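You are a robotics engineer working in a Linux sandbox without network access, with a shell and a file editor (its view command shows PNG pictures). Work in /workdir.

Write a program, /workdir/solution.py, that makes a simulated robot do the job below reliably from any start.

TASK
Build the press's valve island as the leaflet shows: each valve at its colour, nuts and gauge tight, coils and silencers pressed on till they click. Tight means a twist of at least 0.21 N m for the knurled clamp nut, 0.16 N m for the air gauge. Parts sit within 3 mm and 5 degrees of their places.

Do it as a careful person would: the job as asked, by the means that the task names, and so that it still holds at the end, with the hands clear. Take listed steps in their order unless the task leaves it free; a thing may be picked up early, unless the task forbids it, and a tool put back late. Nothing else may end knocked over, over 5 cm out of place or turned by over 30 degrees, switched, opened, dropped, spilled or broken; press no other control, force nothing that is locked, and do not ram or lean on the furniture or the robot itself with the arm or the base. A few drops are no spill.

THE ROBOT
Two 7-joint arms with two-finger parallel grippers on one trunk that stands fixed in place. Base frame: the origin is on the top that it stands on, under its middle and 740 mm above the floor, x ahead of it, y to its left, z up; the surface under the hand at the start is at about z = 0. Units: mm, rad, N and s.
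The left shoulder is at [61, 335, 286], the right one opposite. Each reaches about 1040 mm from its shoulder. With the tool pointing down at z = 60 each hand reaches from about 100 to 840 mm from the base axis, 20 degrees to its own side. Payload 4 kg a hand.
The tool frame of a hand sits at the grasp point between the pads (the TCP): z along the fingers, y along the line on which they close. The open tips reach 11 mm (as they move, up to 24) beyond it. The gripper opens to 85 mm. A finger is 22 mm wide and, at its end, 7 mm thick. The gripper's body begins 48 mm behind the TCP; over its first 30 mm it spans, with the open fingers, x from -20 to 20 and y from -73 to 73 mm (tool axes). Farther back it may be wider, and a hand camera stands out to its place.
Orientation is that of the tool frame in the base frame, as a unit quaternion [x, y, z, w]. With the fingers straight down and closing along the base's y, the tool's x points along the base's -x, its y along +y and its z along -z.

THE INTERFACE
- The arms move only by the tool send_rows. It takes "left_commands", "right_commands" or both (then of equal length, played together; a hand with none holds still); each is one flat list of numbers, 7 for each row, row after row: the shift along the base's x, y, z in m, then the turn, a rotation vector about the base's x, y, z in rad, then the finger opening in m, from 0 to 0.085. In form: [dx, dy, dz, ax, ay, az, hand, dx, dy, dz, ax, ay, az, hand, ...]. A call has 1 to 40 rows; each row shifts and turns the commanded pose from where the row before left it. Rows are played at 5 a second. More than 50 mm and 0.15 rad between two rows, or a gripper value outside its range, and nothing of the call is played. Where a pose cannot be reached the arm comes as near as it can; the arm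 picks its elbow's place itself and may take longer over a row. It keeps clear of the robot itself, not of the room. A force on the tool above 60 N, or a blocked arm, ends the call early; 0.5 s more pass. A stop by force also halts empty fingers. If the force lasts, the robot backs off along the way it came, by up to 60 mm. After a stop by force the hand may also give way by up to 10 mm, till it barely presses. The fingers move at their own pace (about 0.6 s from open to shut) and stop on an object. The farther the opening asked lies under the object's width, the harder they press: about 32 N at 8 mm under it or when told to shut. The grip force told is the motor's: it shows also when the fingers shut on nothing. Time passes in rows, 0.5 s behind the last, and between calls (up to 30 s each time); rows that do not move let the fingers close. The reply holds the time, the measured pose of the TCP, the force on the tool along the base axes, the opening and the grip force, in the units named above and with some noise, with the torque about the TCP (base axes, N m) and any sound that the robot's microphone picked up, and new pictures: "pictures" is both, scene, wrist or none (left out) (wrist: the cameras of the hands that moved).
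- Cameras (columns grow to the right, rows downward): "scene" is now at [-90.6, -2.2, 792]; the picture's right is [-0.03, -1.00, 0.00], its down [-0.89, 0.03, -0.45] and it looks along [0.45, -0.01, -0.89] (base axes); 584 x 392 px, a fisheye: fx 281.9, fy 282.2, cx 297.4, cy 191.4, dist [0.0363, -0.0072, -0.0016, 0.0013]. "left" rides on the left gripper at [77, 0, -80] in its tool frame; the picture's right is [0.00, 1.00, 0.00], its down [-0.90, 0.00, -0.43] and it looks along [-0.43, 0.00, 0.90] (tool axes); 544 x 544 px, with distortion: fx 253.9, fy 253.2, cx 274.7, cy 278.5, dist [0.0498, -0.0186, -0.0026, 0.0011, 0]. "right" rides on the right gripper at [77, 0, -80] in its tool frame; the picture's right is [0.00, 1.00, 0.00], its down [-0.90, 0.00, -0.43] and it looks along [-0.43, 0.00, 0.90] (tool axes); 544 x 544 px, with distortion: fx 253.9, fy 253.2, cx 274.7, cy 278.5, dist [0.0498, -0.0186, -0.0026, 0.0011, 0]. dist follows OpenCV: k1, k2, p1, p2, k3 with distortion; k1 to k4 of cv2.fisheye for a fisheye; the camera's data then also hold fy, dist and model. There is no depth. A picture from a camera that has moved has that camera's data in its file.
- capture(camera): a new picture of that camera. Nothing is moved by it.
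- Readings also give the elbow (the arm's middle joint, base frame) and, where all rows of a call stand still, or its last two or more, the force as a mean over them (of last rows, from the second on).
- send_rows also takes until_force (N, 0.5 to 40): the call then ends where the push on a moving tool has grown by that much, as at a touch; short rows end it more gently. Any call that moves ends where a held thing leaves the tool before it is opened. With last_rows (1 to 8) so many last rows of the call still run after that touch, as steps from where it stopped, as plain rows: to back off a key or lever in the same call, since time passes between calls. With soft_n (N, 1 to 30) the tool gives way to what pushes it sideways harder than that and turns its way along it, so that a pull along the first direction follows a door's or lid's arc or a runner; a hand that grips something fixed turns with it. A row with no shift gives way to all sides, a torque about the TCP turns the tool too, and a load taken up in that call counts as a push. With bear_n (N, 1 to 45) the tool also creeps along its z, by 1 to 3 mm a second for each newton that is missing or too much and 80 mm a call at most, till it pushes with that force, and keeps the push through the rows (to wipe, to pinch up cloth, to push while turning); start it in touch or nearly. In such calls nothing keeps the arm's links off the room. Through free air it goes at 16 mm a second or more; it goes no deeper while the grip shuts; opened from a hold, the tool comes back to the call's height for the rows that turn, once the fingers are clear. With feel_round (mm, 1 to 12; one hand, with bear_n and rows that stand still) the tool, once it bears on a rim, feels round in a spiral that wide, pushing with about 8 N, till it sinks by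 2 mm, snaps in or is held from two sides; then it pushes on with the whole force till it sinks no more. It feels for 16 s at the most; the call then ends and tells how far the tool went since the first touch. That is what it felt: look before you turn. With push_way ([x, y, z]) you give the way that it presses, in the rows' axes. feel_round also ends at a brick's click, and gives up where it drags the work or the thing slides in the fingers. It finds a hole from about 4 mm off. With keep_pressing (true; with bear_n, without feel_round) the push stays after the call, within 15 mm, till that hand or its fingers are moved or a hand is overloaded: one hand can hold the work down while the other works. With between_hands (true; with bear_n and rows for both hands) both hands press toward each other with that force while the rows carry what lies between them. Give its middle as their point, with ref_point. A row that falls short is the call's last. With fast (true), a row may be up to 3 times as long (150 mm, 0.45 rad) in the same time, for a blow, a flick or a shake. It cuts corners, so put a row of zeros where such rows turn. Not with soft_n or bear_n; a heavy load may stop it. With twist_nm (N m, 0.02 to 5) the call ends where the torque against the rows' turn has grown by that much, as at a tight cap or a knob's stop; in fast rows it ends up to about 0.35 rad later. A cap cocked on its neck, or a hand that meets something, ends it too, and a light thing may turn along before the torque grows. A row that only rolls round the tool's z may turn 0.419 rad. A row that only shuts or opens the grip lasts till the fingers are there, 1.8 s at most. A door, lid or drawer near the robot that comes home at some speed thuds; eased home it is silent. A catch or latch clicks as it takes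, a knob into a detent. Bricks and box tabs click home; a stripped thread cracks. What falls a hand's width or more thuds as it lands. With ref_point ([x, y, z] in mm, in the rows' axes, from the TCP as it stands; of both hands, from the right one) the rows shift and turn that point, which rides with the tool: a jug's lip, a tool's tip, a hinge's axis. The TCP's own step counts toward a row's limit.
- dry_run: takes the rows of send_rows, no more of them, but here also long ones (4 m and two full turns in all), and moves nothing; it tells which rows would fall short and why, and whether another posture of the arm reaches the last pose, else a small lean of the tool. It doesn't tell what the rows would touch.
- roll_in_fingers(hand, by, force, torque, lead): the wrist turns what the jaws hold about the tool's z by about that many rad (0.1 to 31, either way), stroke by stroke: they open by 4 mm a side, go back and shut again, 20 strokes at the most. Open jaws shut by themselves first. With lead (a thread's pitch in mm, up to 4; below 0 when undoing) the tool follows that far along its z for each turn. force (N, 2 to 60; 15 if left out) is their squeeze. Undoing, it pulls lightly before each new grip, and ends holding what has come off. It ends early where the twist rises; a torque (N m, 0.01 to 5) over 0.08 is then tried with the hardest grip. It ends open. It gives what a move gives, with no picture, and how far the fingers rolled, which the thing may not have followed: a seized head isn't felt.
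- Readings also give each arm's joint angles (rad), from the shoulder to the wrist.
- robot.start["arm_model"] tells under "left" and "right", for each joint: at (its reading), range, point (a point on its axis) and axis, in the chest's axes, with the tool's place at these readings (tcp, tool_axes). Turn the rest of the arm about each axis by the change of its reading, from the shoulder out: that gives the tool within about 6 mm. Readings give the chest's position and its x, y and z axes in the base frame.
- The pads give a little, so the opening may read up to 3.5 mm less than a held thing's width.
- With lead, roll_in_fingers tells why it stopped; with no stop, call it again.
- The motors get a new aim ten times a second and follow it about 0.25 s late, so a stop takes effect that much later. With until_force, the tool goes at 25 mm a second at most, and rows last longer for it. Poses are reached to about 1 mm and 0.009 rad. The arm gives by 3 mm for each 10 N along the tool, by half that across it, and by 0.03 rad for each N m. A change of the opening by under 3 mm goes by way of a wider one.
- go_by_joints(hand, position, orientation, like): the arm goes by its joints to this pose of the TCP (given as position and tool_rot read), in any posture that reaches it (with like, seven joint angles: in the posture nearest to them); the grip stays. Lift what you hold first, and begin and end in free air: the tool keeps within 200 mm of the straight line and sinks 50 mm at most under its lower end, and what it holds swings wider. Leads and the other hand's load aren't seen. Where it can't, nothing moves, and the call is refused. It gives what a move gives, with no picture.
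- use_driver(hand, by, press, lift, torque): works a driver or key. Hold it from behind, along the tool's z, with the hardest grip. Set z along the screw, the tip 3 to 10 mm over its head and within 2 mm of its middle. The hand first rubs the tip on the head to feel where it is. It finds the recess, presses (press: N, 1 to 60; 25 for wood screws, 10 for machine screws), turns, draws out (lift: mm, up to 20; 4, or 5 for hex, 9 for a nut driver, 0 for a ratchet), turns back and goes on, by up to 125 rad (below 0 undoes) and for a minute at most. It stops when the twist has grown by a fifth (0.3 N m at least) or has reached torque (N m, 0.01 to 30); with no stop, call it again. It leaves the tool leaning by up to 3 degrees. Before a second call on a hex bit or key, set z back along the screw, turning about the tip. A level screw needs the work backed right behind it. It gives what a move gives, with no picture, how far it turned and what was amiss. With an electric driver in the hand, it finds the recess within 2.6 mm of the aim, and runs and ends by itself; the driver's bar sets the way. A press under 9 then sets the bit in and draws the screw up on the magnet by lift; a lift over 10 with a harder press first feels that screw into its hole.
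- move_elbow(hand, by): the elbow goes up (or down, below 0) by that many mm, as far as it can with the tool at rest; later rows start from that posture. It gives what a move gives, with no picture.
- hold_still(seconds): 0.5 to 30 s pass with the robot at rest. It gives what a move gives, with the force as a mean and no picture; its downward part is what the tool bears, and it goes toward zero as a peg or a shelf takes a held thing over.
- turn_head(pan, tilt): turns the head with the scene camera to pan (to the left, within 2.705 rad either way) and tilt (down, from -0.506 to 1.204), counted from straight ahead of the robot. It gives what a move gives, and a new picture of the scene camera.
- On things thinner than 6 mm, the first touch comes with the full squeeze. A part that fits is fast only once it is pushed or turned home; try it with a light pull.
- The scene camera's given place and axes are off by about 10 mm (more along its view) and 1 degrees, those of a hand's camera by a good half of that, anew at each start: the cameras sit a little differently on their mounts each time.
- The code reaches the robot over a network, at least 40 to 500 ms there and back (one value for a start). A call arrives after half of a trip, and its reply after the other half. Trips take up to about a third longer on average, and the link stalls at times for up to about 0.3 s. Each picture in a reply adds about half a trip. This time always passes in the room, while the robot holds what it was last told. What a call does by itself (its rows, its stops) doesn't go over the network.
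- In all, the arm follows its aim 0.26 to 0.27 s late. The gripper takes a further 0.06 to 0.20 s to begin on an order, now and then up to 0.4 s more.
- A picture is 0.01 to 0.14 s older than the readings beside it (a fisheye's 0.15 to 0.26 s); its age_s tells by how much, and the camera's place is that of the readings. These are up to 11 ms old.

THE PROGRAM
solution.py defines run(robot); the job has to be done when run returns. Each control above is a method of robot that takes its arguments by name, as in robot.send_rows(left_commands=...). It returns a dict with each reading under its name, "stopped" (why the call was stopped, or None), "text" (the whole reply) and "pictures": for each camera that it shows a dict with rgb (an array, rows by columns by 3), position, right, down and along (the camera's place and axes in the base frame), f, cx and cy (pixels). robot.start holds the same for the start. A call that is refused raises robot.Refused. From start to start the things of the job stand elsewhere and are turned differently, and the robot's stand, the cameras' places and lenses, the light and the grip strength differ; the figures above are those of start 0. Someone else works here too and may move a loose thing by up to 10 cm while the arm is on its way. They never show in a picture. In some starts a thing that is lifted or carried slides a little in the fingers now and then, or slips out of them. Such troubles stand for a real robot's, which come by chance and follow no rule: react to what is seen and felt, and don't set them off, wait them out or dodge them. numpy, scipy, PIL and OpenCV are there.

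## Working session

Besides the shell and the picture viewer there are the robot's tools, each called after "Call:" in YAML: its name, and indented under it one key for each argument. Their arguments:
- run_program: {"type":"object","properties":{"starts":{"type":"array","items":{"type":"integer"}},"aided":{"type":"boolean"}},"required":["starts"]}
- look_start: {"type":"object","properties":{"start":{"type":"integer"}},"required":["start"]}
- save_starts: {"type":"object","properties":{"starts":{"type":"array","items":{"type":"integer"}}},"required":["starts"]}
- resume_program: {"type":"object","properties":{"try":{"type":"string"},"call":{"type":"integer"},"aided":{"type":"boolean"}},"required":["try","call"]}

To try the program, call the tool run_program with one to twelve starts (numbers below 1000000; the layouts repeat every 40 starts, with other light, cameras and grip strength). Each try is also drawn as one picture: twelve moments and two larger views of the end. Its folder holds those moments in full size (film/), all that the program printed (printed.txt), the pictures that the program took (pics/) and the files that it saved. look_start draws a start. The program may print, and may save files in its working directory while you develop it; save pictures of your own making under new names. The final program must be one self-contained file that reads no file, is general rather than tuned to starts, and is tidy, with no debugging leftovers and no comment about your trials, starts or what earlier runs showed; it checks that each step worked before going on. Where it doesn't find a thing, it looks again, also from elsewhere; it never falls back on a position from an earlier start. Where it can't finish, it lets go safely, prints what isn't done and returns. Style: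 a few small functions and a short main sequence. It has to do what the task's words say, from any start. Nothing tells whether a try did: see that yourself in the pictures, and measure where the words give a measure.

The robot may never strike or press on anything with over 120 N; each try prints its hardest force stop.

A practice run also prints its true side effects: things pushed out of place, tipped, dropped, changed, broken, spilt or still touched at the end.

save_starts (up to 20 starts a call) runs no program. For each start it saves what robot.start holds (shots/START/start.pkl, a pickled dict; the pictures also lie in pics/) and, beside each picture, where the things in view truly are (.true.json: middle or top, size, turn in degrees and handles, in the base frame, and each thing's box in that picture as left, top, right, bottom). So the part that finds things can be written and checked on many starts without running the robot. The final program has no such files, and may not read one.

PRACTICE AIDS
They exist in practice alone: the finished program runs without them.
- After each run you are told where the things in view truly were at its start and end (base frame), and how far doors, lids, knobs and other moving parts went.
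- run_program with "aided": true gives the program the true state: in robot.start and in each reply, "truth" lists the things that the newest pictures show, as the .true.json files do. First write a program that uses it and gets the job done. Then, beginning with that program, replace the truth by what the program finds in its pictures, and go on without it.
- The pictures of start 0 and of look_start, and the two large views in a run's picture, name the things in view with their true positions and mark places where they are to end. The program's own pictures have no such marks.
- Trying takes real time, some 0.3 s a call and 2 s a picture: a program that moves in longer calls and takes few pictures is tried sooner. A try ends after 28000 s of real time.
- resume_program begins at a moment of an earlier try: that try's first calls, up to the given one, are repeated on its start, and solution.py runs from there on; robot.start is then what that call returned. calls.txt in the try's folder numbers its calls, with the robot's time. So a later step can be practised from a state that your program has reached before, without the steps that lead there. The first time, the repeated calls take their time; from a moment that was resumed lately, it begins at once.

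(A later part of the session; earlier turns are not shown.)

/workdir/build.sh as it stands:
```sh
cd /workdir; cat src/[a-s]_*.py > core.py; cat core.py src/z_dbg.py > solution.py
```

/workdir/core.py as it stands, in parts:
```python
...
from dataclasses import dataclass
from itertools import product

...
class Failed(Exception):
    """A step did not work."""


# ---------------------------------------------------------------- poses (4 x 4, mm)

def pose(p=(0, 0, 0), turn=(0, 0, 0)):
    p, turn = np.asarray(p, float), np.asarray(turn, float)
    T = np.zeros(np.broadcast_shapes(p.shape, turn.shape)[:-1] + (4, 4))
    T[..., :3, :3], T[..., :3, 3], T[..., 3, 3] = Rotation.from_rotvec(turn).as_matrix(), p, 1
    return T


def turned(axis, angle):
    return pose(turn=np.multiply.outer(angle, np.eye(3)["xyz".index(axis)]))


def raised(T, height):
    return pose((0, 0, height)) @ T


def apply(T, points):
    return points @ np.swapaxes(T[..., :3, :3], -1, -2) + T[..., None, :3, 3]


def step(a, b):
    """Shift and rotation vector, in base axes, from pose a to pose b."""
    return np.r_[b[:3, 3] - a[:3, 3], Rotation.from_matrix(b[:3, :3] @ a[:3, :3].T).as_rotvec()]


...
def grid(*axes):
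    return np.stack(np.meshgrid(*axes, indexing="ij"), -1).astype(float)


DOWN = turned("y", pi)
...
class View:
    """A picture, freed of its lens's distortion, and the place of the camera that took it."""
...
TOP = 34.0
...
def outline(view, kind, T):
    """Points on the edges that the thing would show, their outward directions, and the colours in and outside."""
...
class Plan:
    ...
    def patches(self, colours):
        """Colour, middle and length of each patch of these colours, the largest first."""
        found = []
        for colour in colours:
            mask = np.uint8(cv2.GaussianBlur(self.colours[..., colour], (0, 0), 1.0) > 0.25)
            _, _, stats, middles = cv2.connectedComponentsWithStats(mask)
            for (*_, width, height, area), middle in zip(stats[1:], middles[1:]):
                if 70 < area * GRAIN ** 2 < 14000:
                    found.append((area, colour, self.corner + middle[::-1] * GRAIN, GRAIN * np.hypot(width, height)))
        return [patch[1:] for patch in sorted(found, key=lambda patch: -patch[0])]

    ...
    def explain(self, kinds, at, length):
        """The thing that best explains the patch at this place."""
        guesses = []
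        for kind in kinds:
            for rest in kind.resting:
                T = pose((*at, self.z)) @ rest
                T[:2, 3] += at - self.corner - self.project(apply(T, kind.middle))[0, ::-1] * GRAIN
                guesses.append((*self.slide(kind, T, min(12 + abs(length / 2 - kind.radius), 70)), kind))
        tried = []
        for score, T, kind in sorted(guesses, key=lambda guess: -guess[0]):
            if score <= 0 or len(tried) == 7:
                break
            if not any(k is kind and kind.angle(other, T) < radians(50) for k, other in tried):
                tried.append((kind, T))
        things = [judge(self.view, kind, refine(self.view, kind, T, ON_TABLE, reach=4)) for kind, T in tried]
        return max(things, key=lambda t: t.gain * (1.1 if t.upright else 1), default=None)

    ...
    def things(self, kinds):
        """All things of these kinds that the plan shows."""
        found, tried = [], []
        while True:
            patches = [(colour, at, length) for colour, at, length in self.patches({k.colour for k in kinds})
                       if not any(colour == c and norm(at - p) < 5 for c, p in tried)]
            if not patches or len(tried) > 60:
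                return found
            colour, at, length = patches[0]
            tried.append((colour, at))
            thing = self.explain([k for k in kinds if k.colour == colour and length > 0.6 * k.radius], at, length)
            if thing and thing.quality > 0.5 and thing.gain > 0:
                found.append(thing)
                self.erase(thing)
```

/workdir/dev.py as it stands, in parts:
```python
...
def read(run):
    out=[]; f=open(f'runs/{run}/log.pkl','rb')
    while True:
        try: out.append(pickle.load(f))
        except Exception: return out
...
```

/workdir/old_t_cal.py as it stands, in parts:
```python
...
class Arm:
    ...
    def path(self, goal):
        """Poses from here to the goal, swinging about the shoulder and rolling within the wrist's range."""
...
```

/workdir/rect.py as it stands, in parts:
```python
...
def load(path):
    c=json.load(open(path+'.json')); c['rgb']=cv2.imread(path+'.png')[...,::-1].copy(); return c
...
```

View /workdir/pics/m.png

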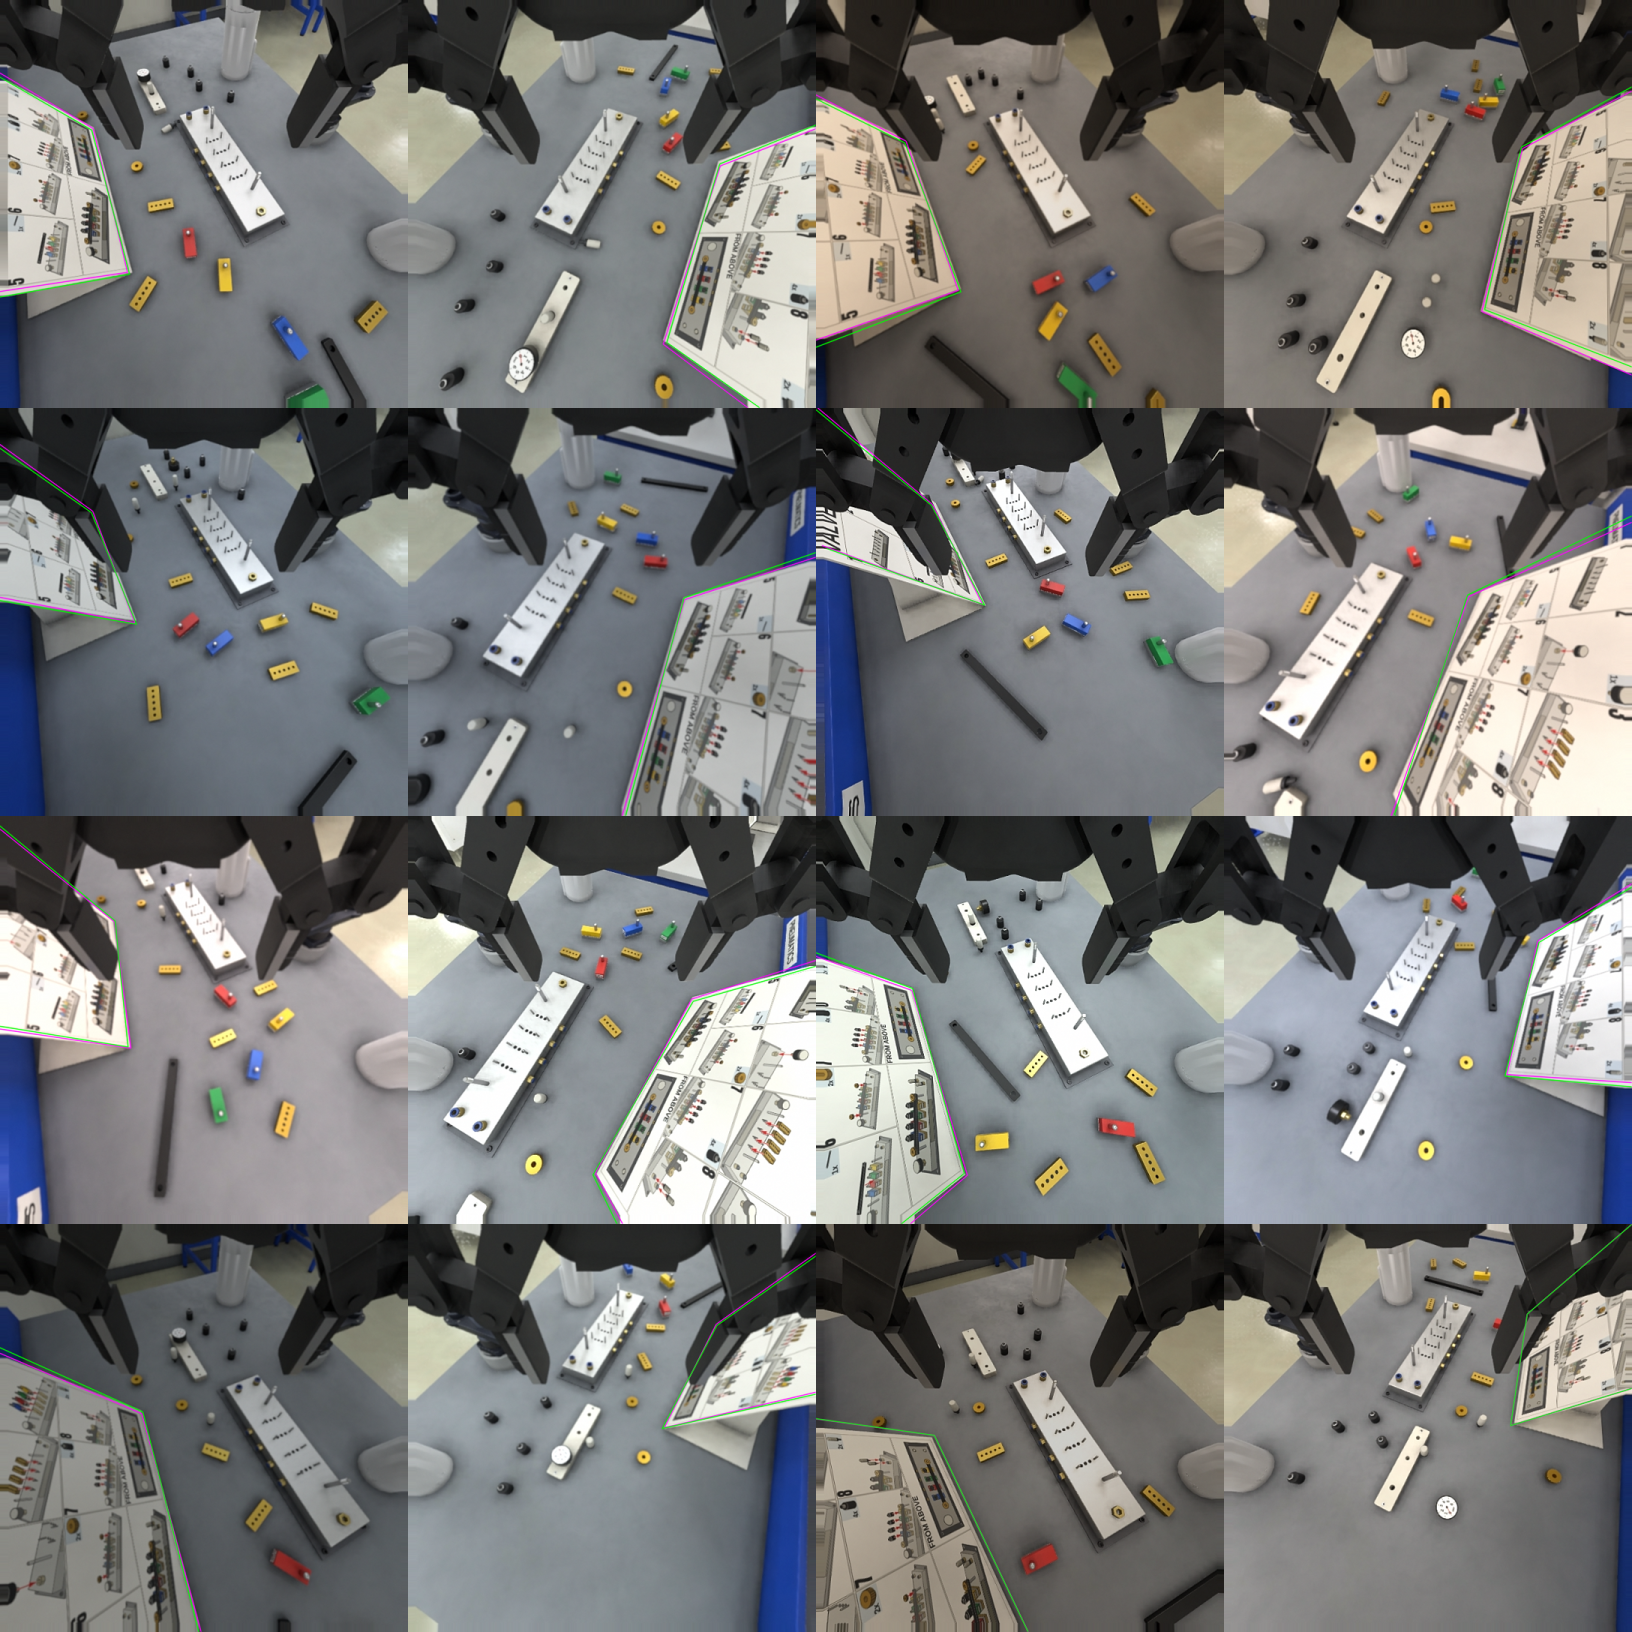

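```bash
cd /workdir && cat > src/d_models.py <<'E'


# ---------------------------------------------------------------- shapes of the things

YELLOW, RED, GREEN, BLUE, BLACK, WHITE, GREY, HOLE = range(8)


@dataclass(eq=False)
class Solid:
    """A convex piece of one colour: a lower and an upper outline."""
    low: np.ndarray
    high: np.ndarray
    colour: int = GREY

    def __post_init__(self):
        self.corners = np.r_[self.low, self.high]
        self.middle = self.corners.mean(0)

    def skin(self, spacing):
        """Points all over the surface."""
        def between(a, b):
            return np.linspace(a, b, int(norm(a - b, axis=-1).max() / spacing) + 2).reshape(-1, 3)
        low, high = (between(r, np.roll(r, 1, 0)) for r in (self.low, self.high))
        points = np.r_[between(low, high), between(low, low.mean(0) + 0 * low), between(high, high.mean(0) + 0 * high)]
        return points[np.unique(np.round((points - self.middle) / spacing * 1.2), axis=0, return_index=True)[1]]


def prism(outline, z0, z1, colour, at):
    low, high = (np.c_[outline + at, np.full(len(outline), z)] for z in (z0, z1))
    return Solid(low, high, colour)


def box(x, y, z0, z1, colour=GREY, at=(0, 0)):
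    return prism(np.array([(-x, -y), (x, -y), (x, y), (-x, y)]) / 2, z0, z1, colour, at)


def rod(diameter, z0, z1, colour=GREY, at=(0, 0)):
    angles = np.arange(24) * pi / 12
    return prism(np.c_[np.cos(angles), np.sin(angles)] * diameter / 2, z0, z1, colour, at)


def spots(diameter, z, places):
    return [rod(diameter, z, z, HOLE, at) for at in places]


def fingertip(gap):
    """How far the fingertips reach beyond the TCP at this opening."""
    return np.sqrt(57.15 ** 2 - (gap / 2 - 4.9) ** 2) - 32


def finger_solids(gap):
    """The gripper as its own camera sees it, in the tool's frame."""
    tip, solids = fingertip(gap), [box(44, 76, -100, -52)]
    for side in (-1, 1):
        y = side * gap / 2
        solids += [box(24, 15, tip - 39, tip + 1, at=(0, y + side * 7)),
                   Solid(box(40, 72, -90, -90, at=(0, side * 40)).low,
                         box(36, 36, tip - 39, tip - 39, at=(0, y + side * 17)).low)]
    return solids


PLAY = 10.0


@cache
def hand_skin(width):
    """Points on the fingers, swept from this width to PLAY more, and points on the rest of the hand."""
    tip, wide = fingertip(width), width + PLAY
    fingers = [box(22, PLAY / 2 + thick, tip - to, tip - since, at=(0, side * (width / 2 + PLAY / 4 + thick / 2)))
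               for side in (-1, 1) for thick, since, to in ((7.5, 0, 6), (13, 6, 40))]
    body = [box(32, wide + 60, tip - 58, tip - 42), box(34, 132, -92, tip - 58), box(92, 76, -160, -85, at=(-9, 0)),
            box(96, 84, -175, -82, at=(48, 0)), rod(92, -340, -160)]
    return np.concatenate([s.skin(5) for s in fingers]), np.concatenate([s.skin(17) for s in body])


@dataclass(eq=False)
class Hold:
    """A way to pinch a thing: along which of its axes, at what height, over what width and how deep at most."""
    axis: str
    height: float
    width: float
    deepest: float = 12

    def __post_init__(self):
        closing = {"x": turned("z", pi / 2), "y": np.eye(4), "z": turned("x", pi / 2)}[self.axis]
        pads = np.array([(0, depth) for depth in (12, 9, 6, 4, 3) if depth <= self.deepest] + [(-6, 5), (6, 5)])
        aside, depth = np.repeat(pads, 48, 0).T
        flip, lean = np.tile(grid((0, pi), np.arange(24) * pi / 12).reshape(-1, 2), (len(pads), 1)).T
        self.grasps = (pose((0, 0, self.height)) @ closing @ turned("y", lean) @ DOWN @ turned("z", flip)
                       @ pose(np.c_[aside, 0 * aside, depth - fingertip(self.width)]))
        self.costs = 4 / depth + abs(aside) / 6


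@dataclass(eq=False)
class Kind:
    """A sort of thing. Its frame: z up from its foot."""
    name: str
    solids: list
    tilts: tuple = ((0, 0),)
    folds: int = 1
    holds: tuple = ()
    stride: float = 15
    even: bool = False

    def __post_init__(self):
        self.corners = np.concatenate([s.corners for s in self.solids])
        self.colours = np.array([HOLE] + [s.colour for s in self.solids])
        self.middle = (self.corners.min(0) + self.corners.max(0)) / 2
        self.half = self.corners.max(0) - self.middle
        self.radius = norm(self.corners - self.middle, axis=1).max()
        self.resting = list(self.rests())
        self.twins = turned("z", np.arange(self.folds) * 2 * pi / self.folds)
        if self.even:
            flip = pose(self.middle) @ turned("x", pi) @ pose(-self.middle)
            self.twins = np.r_[self.twins, self.twins @ flip]

    def twin(self, T, like):
        """Of the poses that leave the thing as it is at T, the one that is turned most like the other."""
        return max(T @ self.twins, key=lambda twin: np.sum(twin[:3, :3] * like[:3, :3]))

    def apart(self, a, b):
        """Distance and angle between two poses of the thing."""
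        b = self.twin(b, a)
        angle = norm(step(a, b)[3:]) if self.folds < 24 else np.arccos(min(a[:3, 2] @ b[:3, 2], 1))
        return norm(apply(a - b, self.middle)), angle

    def tilt(self, T):
        return np.arccos(np.clip(abs(T[..., 2, 2]) if self.even else T[..., 2, 2], -1, 1))

    def rested(self, T, z=0.0):
        return raised(T, z - apply(T, self.corners)[:, 2].min())

    def rests(self):
        """The ways it can rest on the table, with its middle over the origin."""
        for about_x, about_y in self.tilts:
            span = 360 if (about_x % 180 or about_y % 180) and not self.even else 360 / self.folds
            for yaw in np.arange(0, span, self.stride):
                yield self.rested(turned("z", radians(yaw)) @ pose(turn=radians((about_x, about_y, 0)))
                                  @ pose(-self.middle))


def valve(name, colour):
    return Kind(name + " valve", [box(22, 56, 0, 13), box(22, 56, 13, 30, colour), rod(8, 30, 48, GREY, (0, 14))],
                ((0, 0), (0, 90), (0, -90), (90, 0), (-90, 0), (158, 0)), 1, (Hold("y", 19, 56), Hold("x", 19, 22)))


def round_part(name, solids, *holds):
    return Kind(name, solids, ANY_WAY, 24, holds)


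ANY_WAY = ((0, 0), (0, 90), (0, 180))
PIN_HOLES, STUD_HOLES = ((0, -20), (0, 20)), ((-100, 0), (100, 0))
PLATE = Kind("throttle plate", [box(22, 56, 0, 12, YELLOW), *spots(5.6, 12.1, [(0, y) for y in range(-20, 21, 10)]),
                                *spots(5.6, -0.1, PIN_HOLES)],
             ANY_WAY, 2, (Hold("y", 6, 56), Hold("x", 6, 22), Hold("z", 6, 12)))
VALVES = {RED: valve("red", RED), GREEN: valve("green", GREEN), BLUE: valve("blue", BLUE),
          YELLOW: valve("yellow", YELLOW)}
BAR = Kind("clamp bar", [box(224, 18, 0, 10, BLACK), *spots(9, 10.1, STUD_HOLES), *spots(9, -0.1, STUD_HOLES)],
           ((0, 0), (90, 0)), 2, (Hold("y", 5, 18), Hold("z", 5, 10)), stride=4, even=True)
NUT = round_part("clamp nut", [rod(16, 0, 4, YELLOW), rod(28, 4, 14, YELLOW), *spots(8.6, 14.1, [0]),
                               *spots(8.6, -0.1, [0])], Hold("y", 9, 28, 6), Hold("z", 7, 14))
COIL = round_part("coil", [rod(22, 0, 22, BLACK), rod(11, 22, 29, BLACK), rod(11, 29, 32, HOLE)],
                  Hold("y", 16, 22), Hold("z", 16, 32))
SILENCER = round_part("silencer", [rod(7, 0, 14, BLACK), rod(15.5, 14, 19.5, BLACK), rod(16, 19.5, 47, WHITE)],
                      Hold("y", 33, 16), Hold("z", 23.5, 47))
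GAUGE = round_part("air gauge", [rod(8, 0, 8, YELLOW), rod(15, 8, 16, YELLOW), rod(40, 16, 36, BLACK),
                                 rod(37, 36.1, 36.1, WHITE)], Hold("y", 27, 40, 6), Hold("z", 18, 36))
PARTS = [PLATE, *VALVES.values(), BAR, NUT, COIL, SILENCER, GAUGE]

RACK = Kind("rack", [box(37, 180, 0, 18, WHITE)], folds=2, stride=5)
RACK_HOLES = [(SILENCER, (0, 65, 4)), (SILENCER, (0, 15, 4)), (GAUGE, (0, -50, 10))]
LEAFLET = Kind("leaflet", [box(213 - 0.73 * z, 436, z, z + 15, at=(94.5 + 0.145 * z, 0)) for z in range(0, 270, 15)])
ROBOT = Kind("robot", [rod(104, 0, 150), box(90, 64, 0, 800, at=(-25, 0)),
                       *(rod(96, 0, 700, at=(60, y)) for y in (-330, 330))])
STATIONS, STUDS = (60, 20, -20, -60), ((-14, 100), (-14, -100))
GAUGE_PORT, FITTINGS = (0, 154.7), ((25, -157.7), (-25, -157.7))
MANIFOLD = Kind("manifold", [
    box(112, 420, 0, 6), box(89, 358, 6, TOP, WHITE), box(14, 134, 10, 26, at=(52, 0)), rod(18, TOP, 44, at=GAUGE_PORT),
    *(rod(7, TOP, 96, at=at) for at in STUDS), *(rod(14, TOP, 50, at=at) for at in FITTINGS),
    *(rod(4, TOP, 55, at=at) for at in product((-20, 20), STATIONS))])


@dataclass(eq=False)
class Thing:
    kind: Kind
    T: np.ndarray
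    quality: float = 1.0
    gain: float = 0.0
    shown: float = 1.0

    @property
    def upright(self):
        return self.kind.tilt(self.T) < 0.3

    @property
    def middle(self):
        return apply(self.T, self.kind.middle)[0]

    def overlaps(self, other):
        return any((abs(apply(inv(a.T), b.middle) - a.kind.middle) < a.kind.half + 2).all()
                   for a, b in ((self, other), (other, self))) and (self.kind is RACK) == (other.kind is RACK)
E
python3 - <<'E'
s=open('/workdir/src/a_geom.py').read()
s=s.replace("from itertools import product","from functools import cache\nfrom itertools import permutations, product")
open('/workdir/src/a_geom.py','w').write(s)
s=open('/workdir/src/e_see.py').read()
s=s.replace("kind.angle(other, T) < radians(50)","kind.apart(other, T)[1] < radians(50)")
s=s.replace("""            patches = [(colour, at, length) for colour, at, length in self.patches({k.colour for k in kinds})
""","""            patches = [(colour, at, length) for colour, at, length in self.patches(range(GREY))
""")
s=s.replace("if k.colour == colour and length > 0.6 * k.radius]","if colour in k.colours and length > 0.4 * k.radius]")
s=s.replace("70 < area","50 < area")
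open('/workdir/src/e_see.py','w').write(s)
E
cat > src/f_arm.py <<'E'


# ---------------------------------------------------------------- the arms

UPPER_ARM, FOREARM, HAND = 421.0, 314.0, 309.0
MAST = np.array([-25.0, 0])
CRUISE = 125.0


class Arm:
    def __init__(self, robot, name):
        self.robot, self.name, self.side = robot, name, 1 if name == "left" else -1
        self.shoulder = np.array([60, 330 * self.side, 286.0])
        self.parking = pose((176, 650 * self.side, 340), (0, 0, self.side * 2.8)) @ DOWN
        self.mount, self.opening, self.width, self.held = np.zeros(6), 85.0, 75.0, None
        self.note(robot.start)

    def note(self, reply):
        self.gap, self.stopped = reply[self.name + "_finger_gap"], reply["stopped"] or ""
        self.T = pose(reply[self.name + "_position"], Rotation.from_quat(reply[self.name + "_tool_rot"]).as_rotvec())
        self.clicked = "snap" in reply["text"] or "click" in reply["text"]

    def call(self, control, **arguments):
        try:
            reply = getattr(self.robot, control)(**arguments)
        except self.robot.Refused as refusal:
            raise Failed(f"the robot refused: {refusal}") from None
        self.note(reply)
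        if self.held and self.gap < self.width - 5:
            self.held = None
            raise Slipped("it slipped out of the fingers")
        return reply

    def send(self, steps, **options):
        rows = np.c_[np.array(steps) * [1e-3, 1e-3, 1e-3, 1, 1, 1], np.full(len(steps), self.opening / 1000)]
        return self.call("send_rows", **{self.name + "_commands": rows.ravel().tolist()}, **options)

    def stay(self, rows=2, **options):
        return self.send(np.zeros((rows, 6)), **options)

    def set_fingers(self, opening):
        if opening != self.opening:
            self.opening = opening
            self.stay(3)

    def look(self):
        picture = self.stay(pictures="wrist")["pictures"][self.name]
        return View(picture, self.T, self.gap, self.mount)

    def shift(self, goal, stride=30.0, **options):
        """Moves in a straight line, so many mm a row. Tells whether a touch ended the move."""
        way = step(self.T, goal)
        rows = int(max(norm(way[:3]) / stride, norm(way[3:]) / 0.12)) + 1
        for done in range(0, rows, 40):
            self.send([way / rows] * min(40, rows - done), **options)
            if "force" in self.stopped or "blocked" in self.stopped:
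                return True
        return False

    def settle(self, goal, within=0.7, **options):
        """Moves till the readings agree with the goal."""
        for attempt in range(5):
            miss = norm(step(self.T, goal) * (1, 1, 0.7, 100, 100, 100))
            if miss < within * (1 + attempt / 4):
                return
            if self.shift(goal, **options):
                raise Failed("the hand met something")
        if miss > within + 3:
            raise Failed("the hand does not get there")

    def joints(self, T):
        """Joint angles for these poses with the elbow up (signs of the left arm)."""
        wrist = T[..., :3, 3] - HAND * T[..., :3, 2] - self.shoulder
        span = np.clip(norm(wrist, axis=-1), 120, UPPER_ARM + FOREARM - 0.1)
        bearing = np.arctan2(wrist[..., 1], wrist[..., 0])
        lift = (np.arctan2(norm(wrist[..., :2], axis=-1), wrist[..., 2])
                - np.arccos((UPPER_ARM ** 2 + span ** 2 - FOREARM ** 2) / (2 * UPPER_ARM * span)))
        elbow = np.arccos((span ** 2 - UPPER_ARM ** 2 - FOREARM ** 2) / (2 * UPPER_ARM * FOREARM))
        R = turned("y", -lift - elbow) @ turned("z", -bearing) @ T
        way = np.where(R[..., 0, 2] < 0, -1, 1)
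        return np.stack([-bearing, lift, 0 * lift, elbow, np.arctan2(way * R[..., 1, 2], way * R[..., 0, 2]),
                         way * np.arccos(R[..., 2, 2].clip(-1, 1)),
                         np.arctan2(-way * R[..., 2, 1], way * R[..., 2, 0])], -1)

    def tool(self, q):
        """The poses that these joint angles give."""
        return (pose(self.shoulder) @ turned("z", -q[..., 0]) @ turned("y", q[..., 1]) @ pose((0, 0, UPPER_ARM))
                @ turned("y", q[..., 3]) @ pose((0, 0, FOREARM)) @ turned("z", q[..., 4]) @ turned("y", q[..., 5])
                @ turned("z", q[..., 6] + pi) @ pose((0, 0, HAND)))

    def strain(self, low, high):
        """How hard it is to work between these lower and upper poses; infinite where out of reach."""
        both = np.stack([low, high])
        q, wrist = self.joints(both), (both[..., :3, 3] - HAND * both[..., :3, 2] - self.shoulder)[..., :2]
        mast = MAST - self.shoulder[:2]
        passing = norm(wrist * np.clip(wrist @ mast / (wrist ** 2).sum(-1), 0, 1)[..., None] - mast, axis=-1)
        room = np.stack([(2.5 - q[..., 3]) / 0.15, (q[..., 3] - 0.3) / 0.4, (1.99 - abs(q[..., 5])) / 0.2,
                         (2.95 - abs(q[..., 6])) / 0.4, (passing - 80) / 40, (2.6 - abs(q[..., 0])) / 0.3,
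                         (0.9 - abs(q - q[::-1]).max(-1)) / 0.3]).min(1)
        return np.where(room.min(0) > 0, ((1 - room.clip(0, 1)) ** 2).sum(0) + 0.3 * abs(q[0, ..., 4]), np.inf)

    def effort(self, T):
        """How far the joints have to turn to reach these poses."""
        return abs(self.joints(T) - self.joints(self.T)).max(-1)

    def swing(self, T):
        like = self.joints(T) * np.resize([self.side, 1], 7)
        self.call("go_by_joints", hand=self.name, position=T[:3, 3].tolist(), like=like.tolist(),
                  orientation=Rotation.from_matrix(T[:3, :3]).as_quat().tolist())
        if norm(self.T[:3, 3] - T[:3, 3]) > 15:
            raise Failed("the arm stopped on its way")

    def skin(self):
        """Points on the fingers and what they hold, and points on the rest of the hand."""
        fingers, body = hand_skin(self.width)
        if self.held:
            fingers = np.r_[fingers, *(apply(self.held.T, solid.skin(6)) for solid in self.held.kind.solids)]
        return fingers, body


def hovering(T, skin):
    """These poses, raised till they pass over all that stands on the manifold."""
    lowest = (T[..., 2, :3] @ np.concatenate(skin).T).min(-1) + T[..., 2, 3]
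    return pose(np.multiply.outer(np.maximum(CRUISE - lowest, 0), (0, 0, 1))) @ T


def lean(T):
    return np.arccos(np.clip(-T[..., 2, 2], -1, 1))
E
python3 - <<'E'
s=open('/workdir/src/a_geom.py').read()
s=s.replace('''    """A step did not work."""
''','''    """A step did not work."""


class Slipped(Failed):
    """The held part left the fingers."""
''')
open('/workdir/src/a_geom.py','w').write(s)
E
sh build.sh; python3 - <<'E'
import sys; sys.path.insert(0,'/workdir')
import core as S, numpy as np, pickle
np.set_printoptions(suppress=True,precision=2,linewidth=200)
class R: start=pickle.load(open('/workdir/shots/0/start.pkl','rb'))
for n in ('left','right'):
    a=S.Arm(R,n); print(a.joints(a.parking), abs(a.tool(a.joints(a.parking))-a.parking).max())
    T=S.pose((300,100,50),(0.5,-0.6,0.3))@S.DOWN; print(a.joints(T),abs(a.tool(a.joints(T))-T).max(), a.strain(T,S.raised(T,100)))
print([len(x) for x in S.hand_skin(56)],[len(x) for x in S.hand_skin(16)])
f,b=S.hand_skin(56); print(f.min(0),f.max(0),b.min(0),b.max(0), S.fingertip(56))
E
```

```text
[-1.22  0.08  0.    1.68  0.    1.39  1.56] 2.8421709430404007e-13
[1.33 0.83 0.   2.01 0.77 0.98 0.84] 1.7053025658242404e-13 0.22997524454475676
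[ 1.22  0.08  0.    1.68 -0.    1.39 -1.56] 2.8421709430404007e-13
[-1.22  0.78  0.    2.4   0.35 -0.82 -2.58] 1.1368683772161603e-13 0.8463273467182147
[516, 922] [516, 910]
[-11.   -46.   -19.73] [11.   46.   20.27] [ -55.  -66. -340.] [ 96.    66.   -21.73] 20.273439718465056
```

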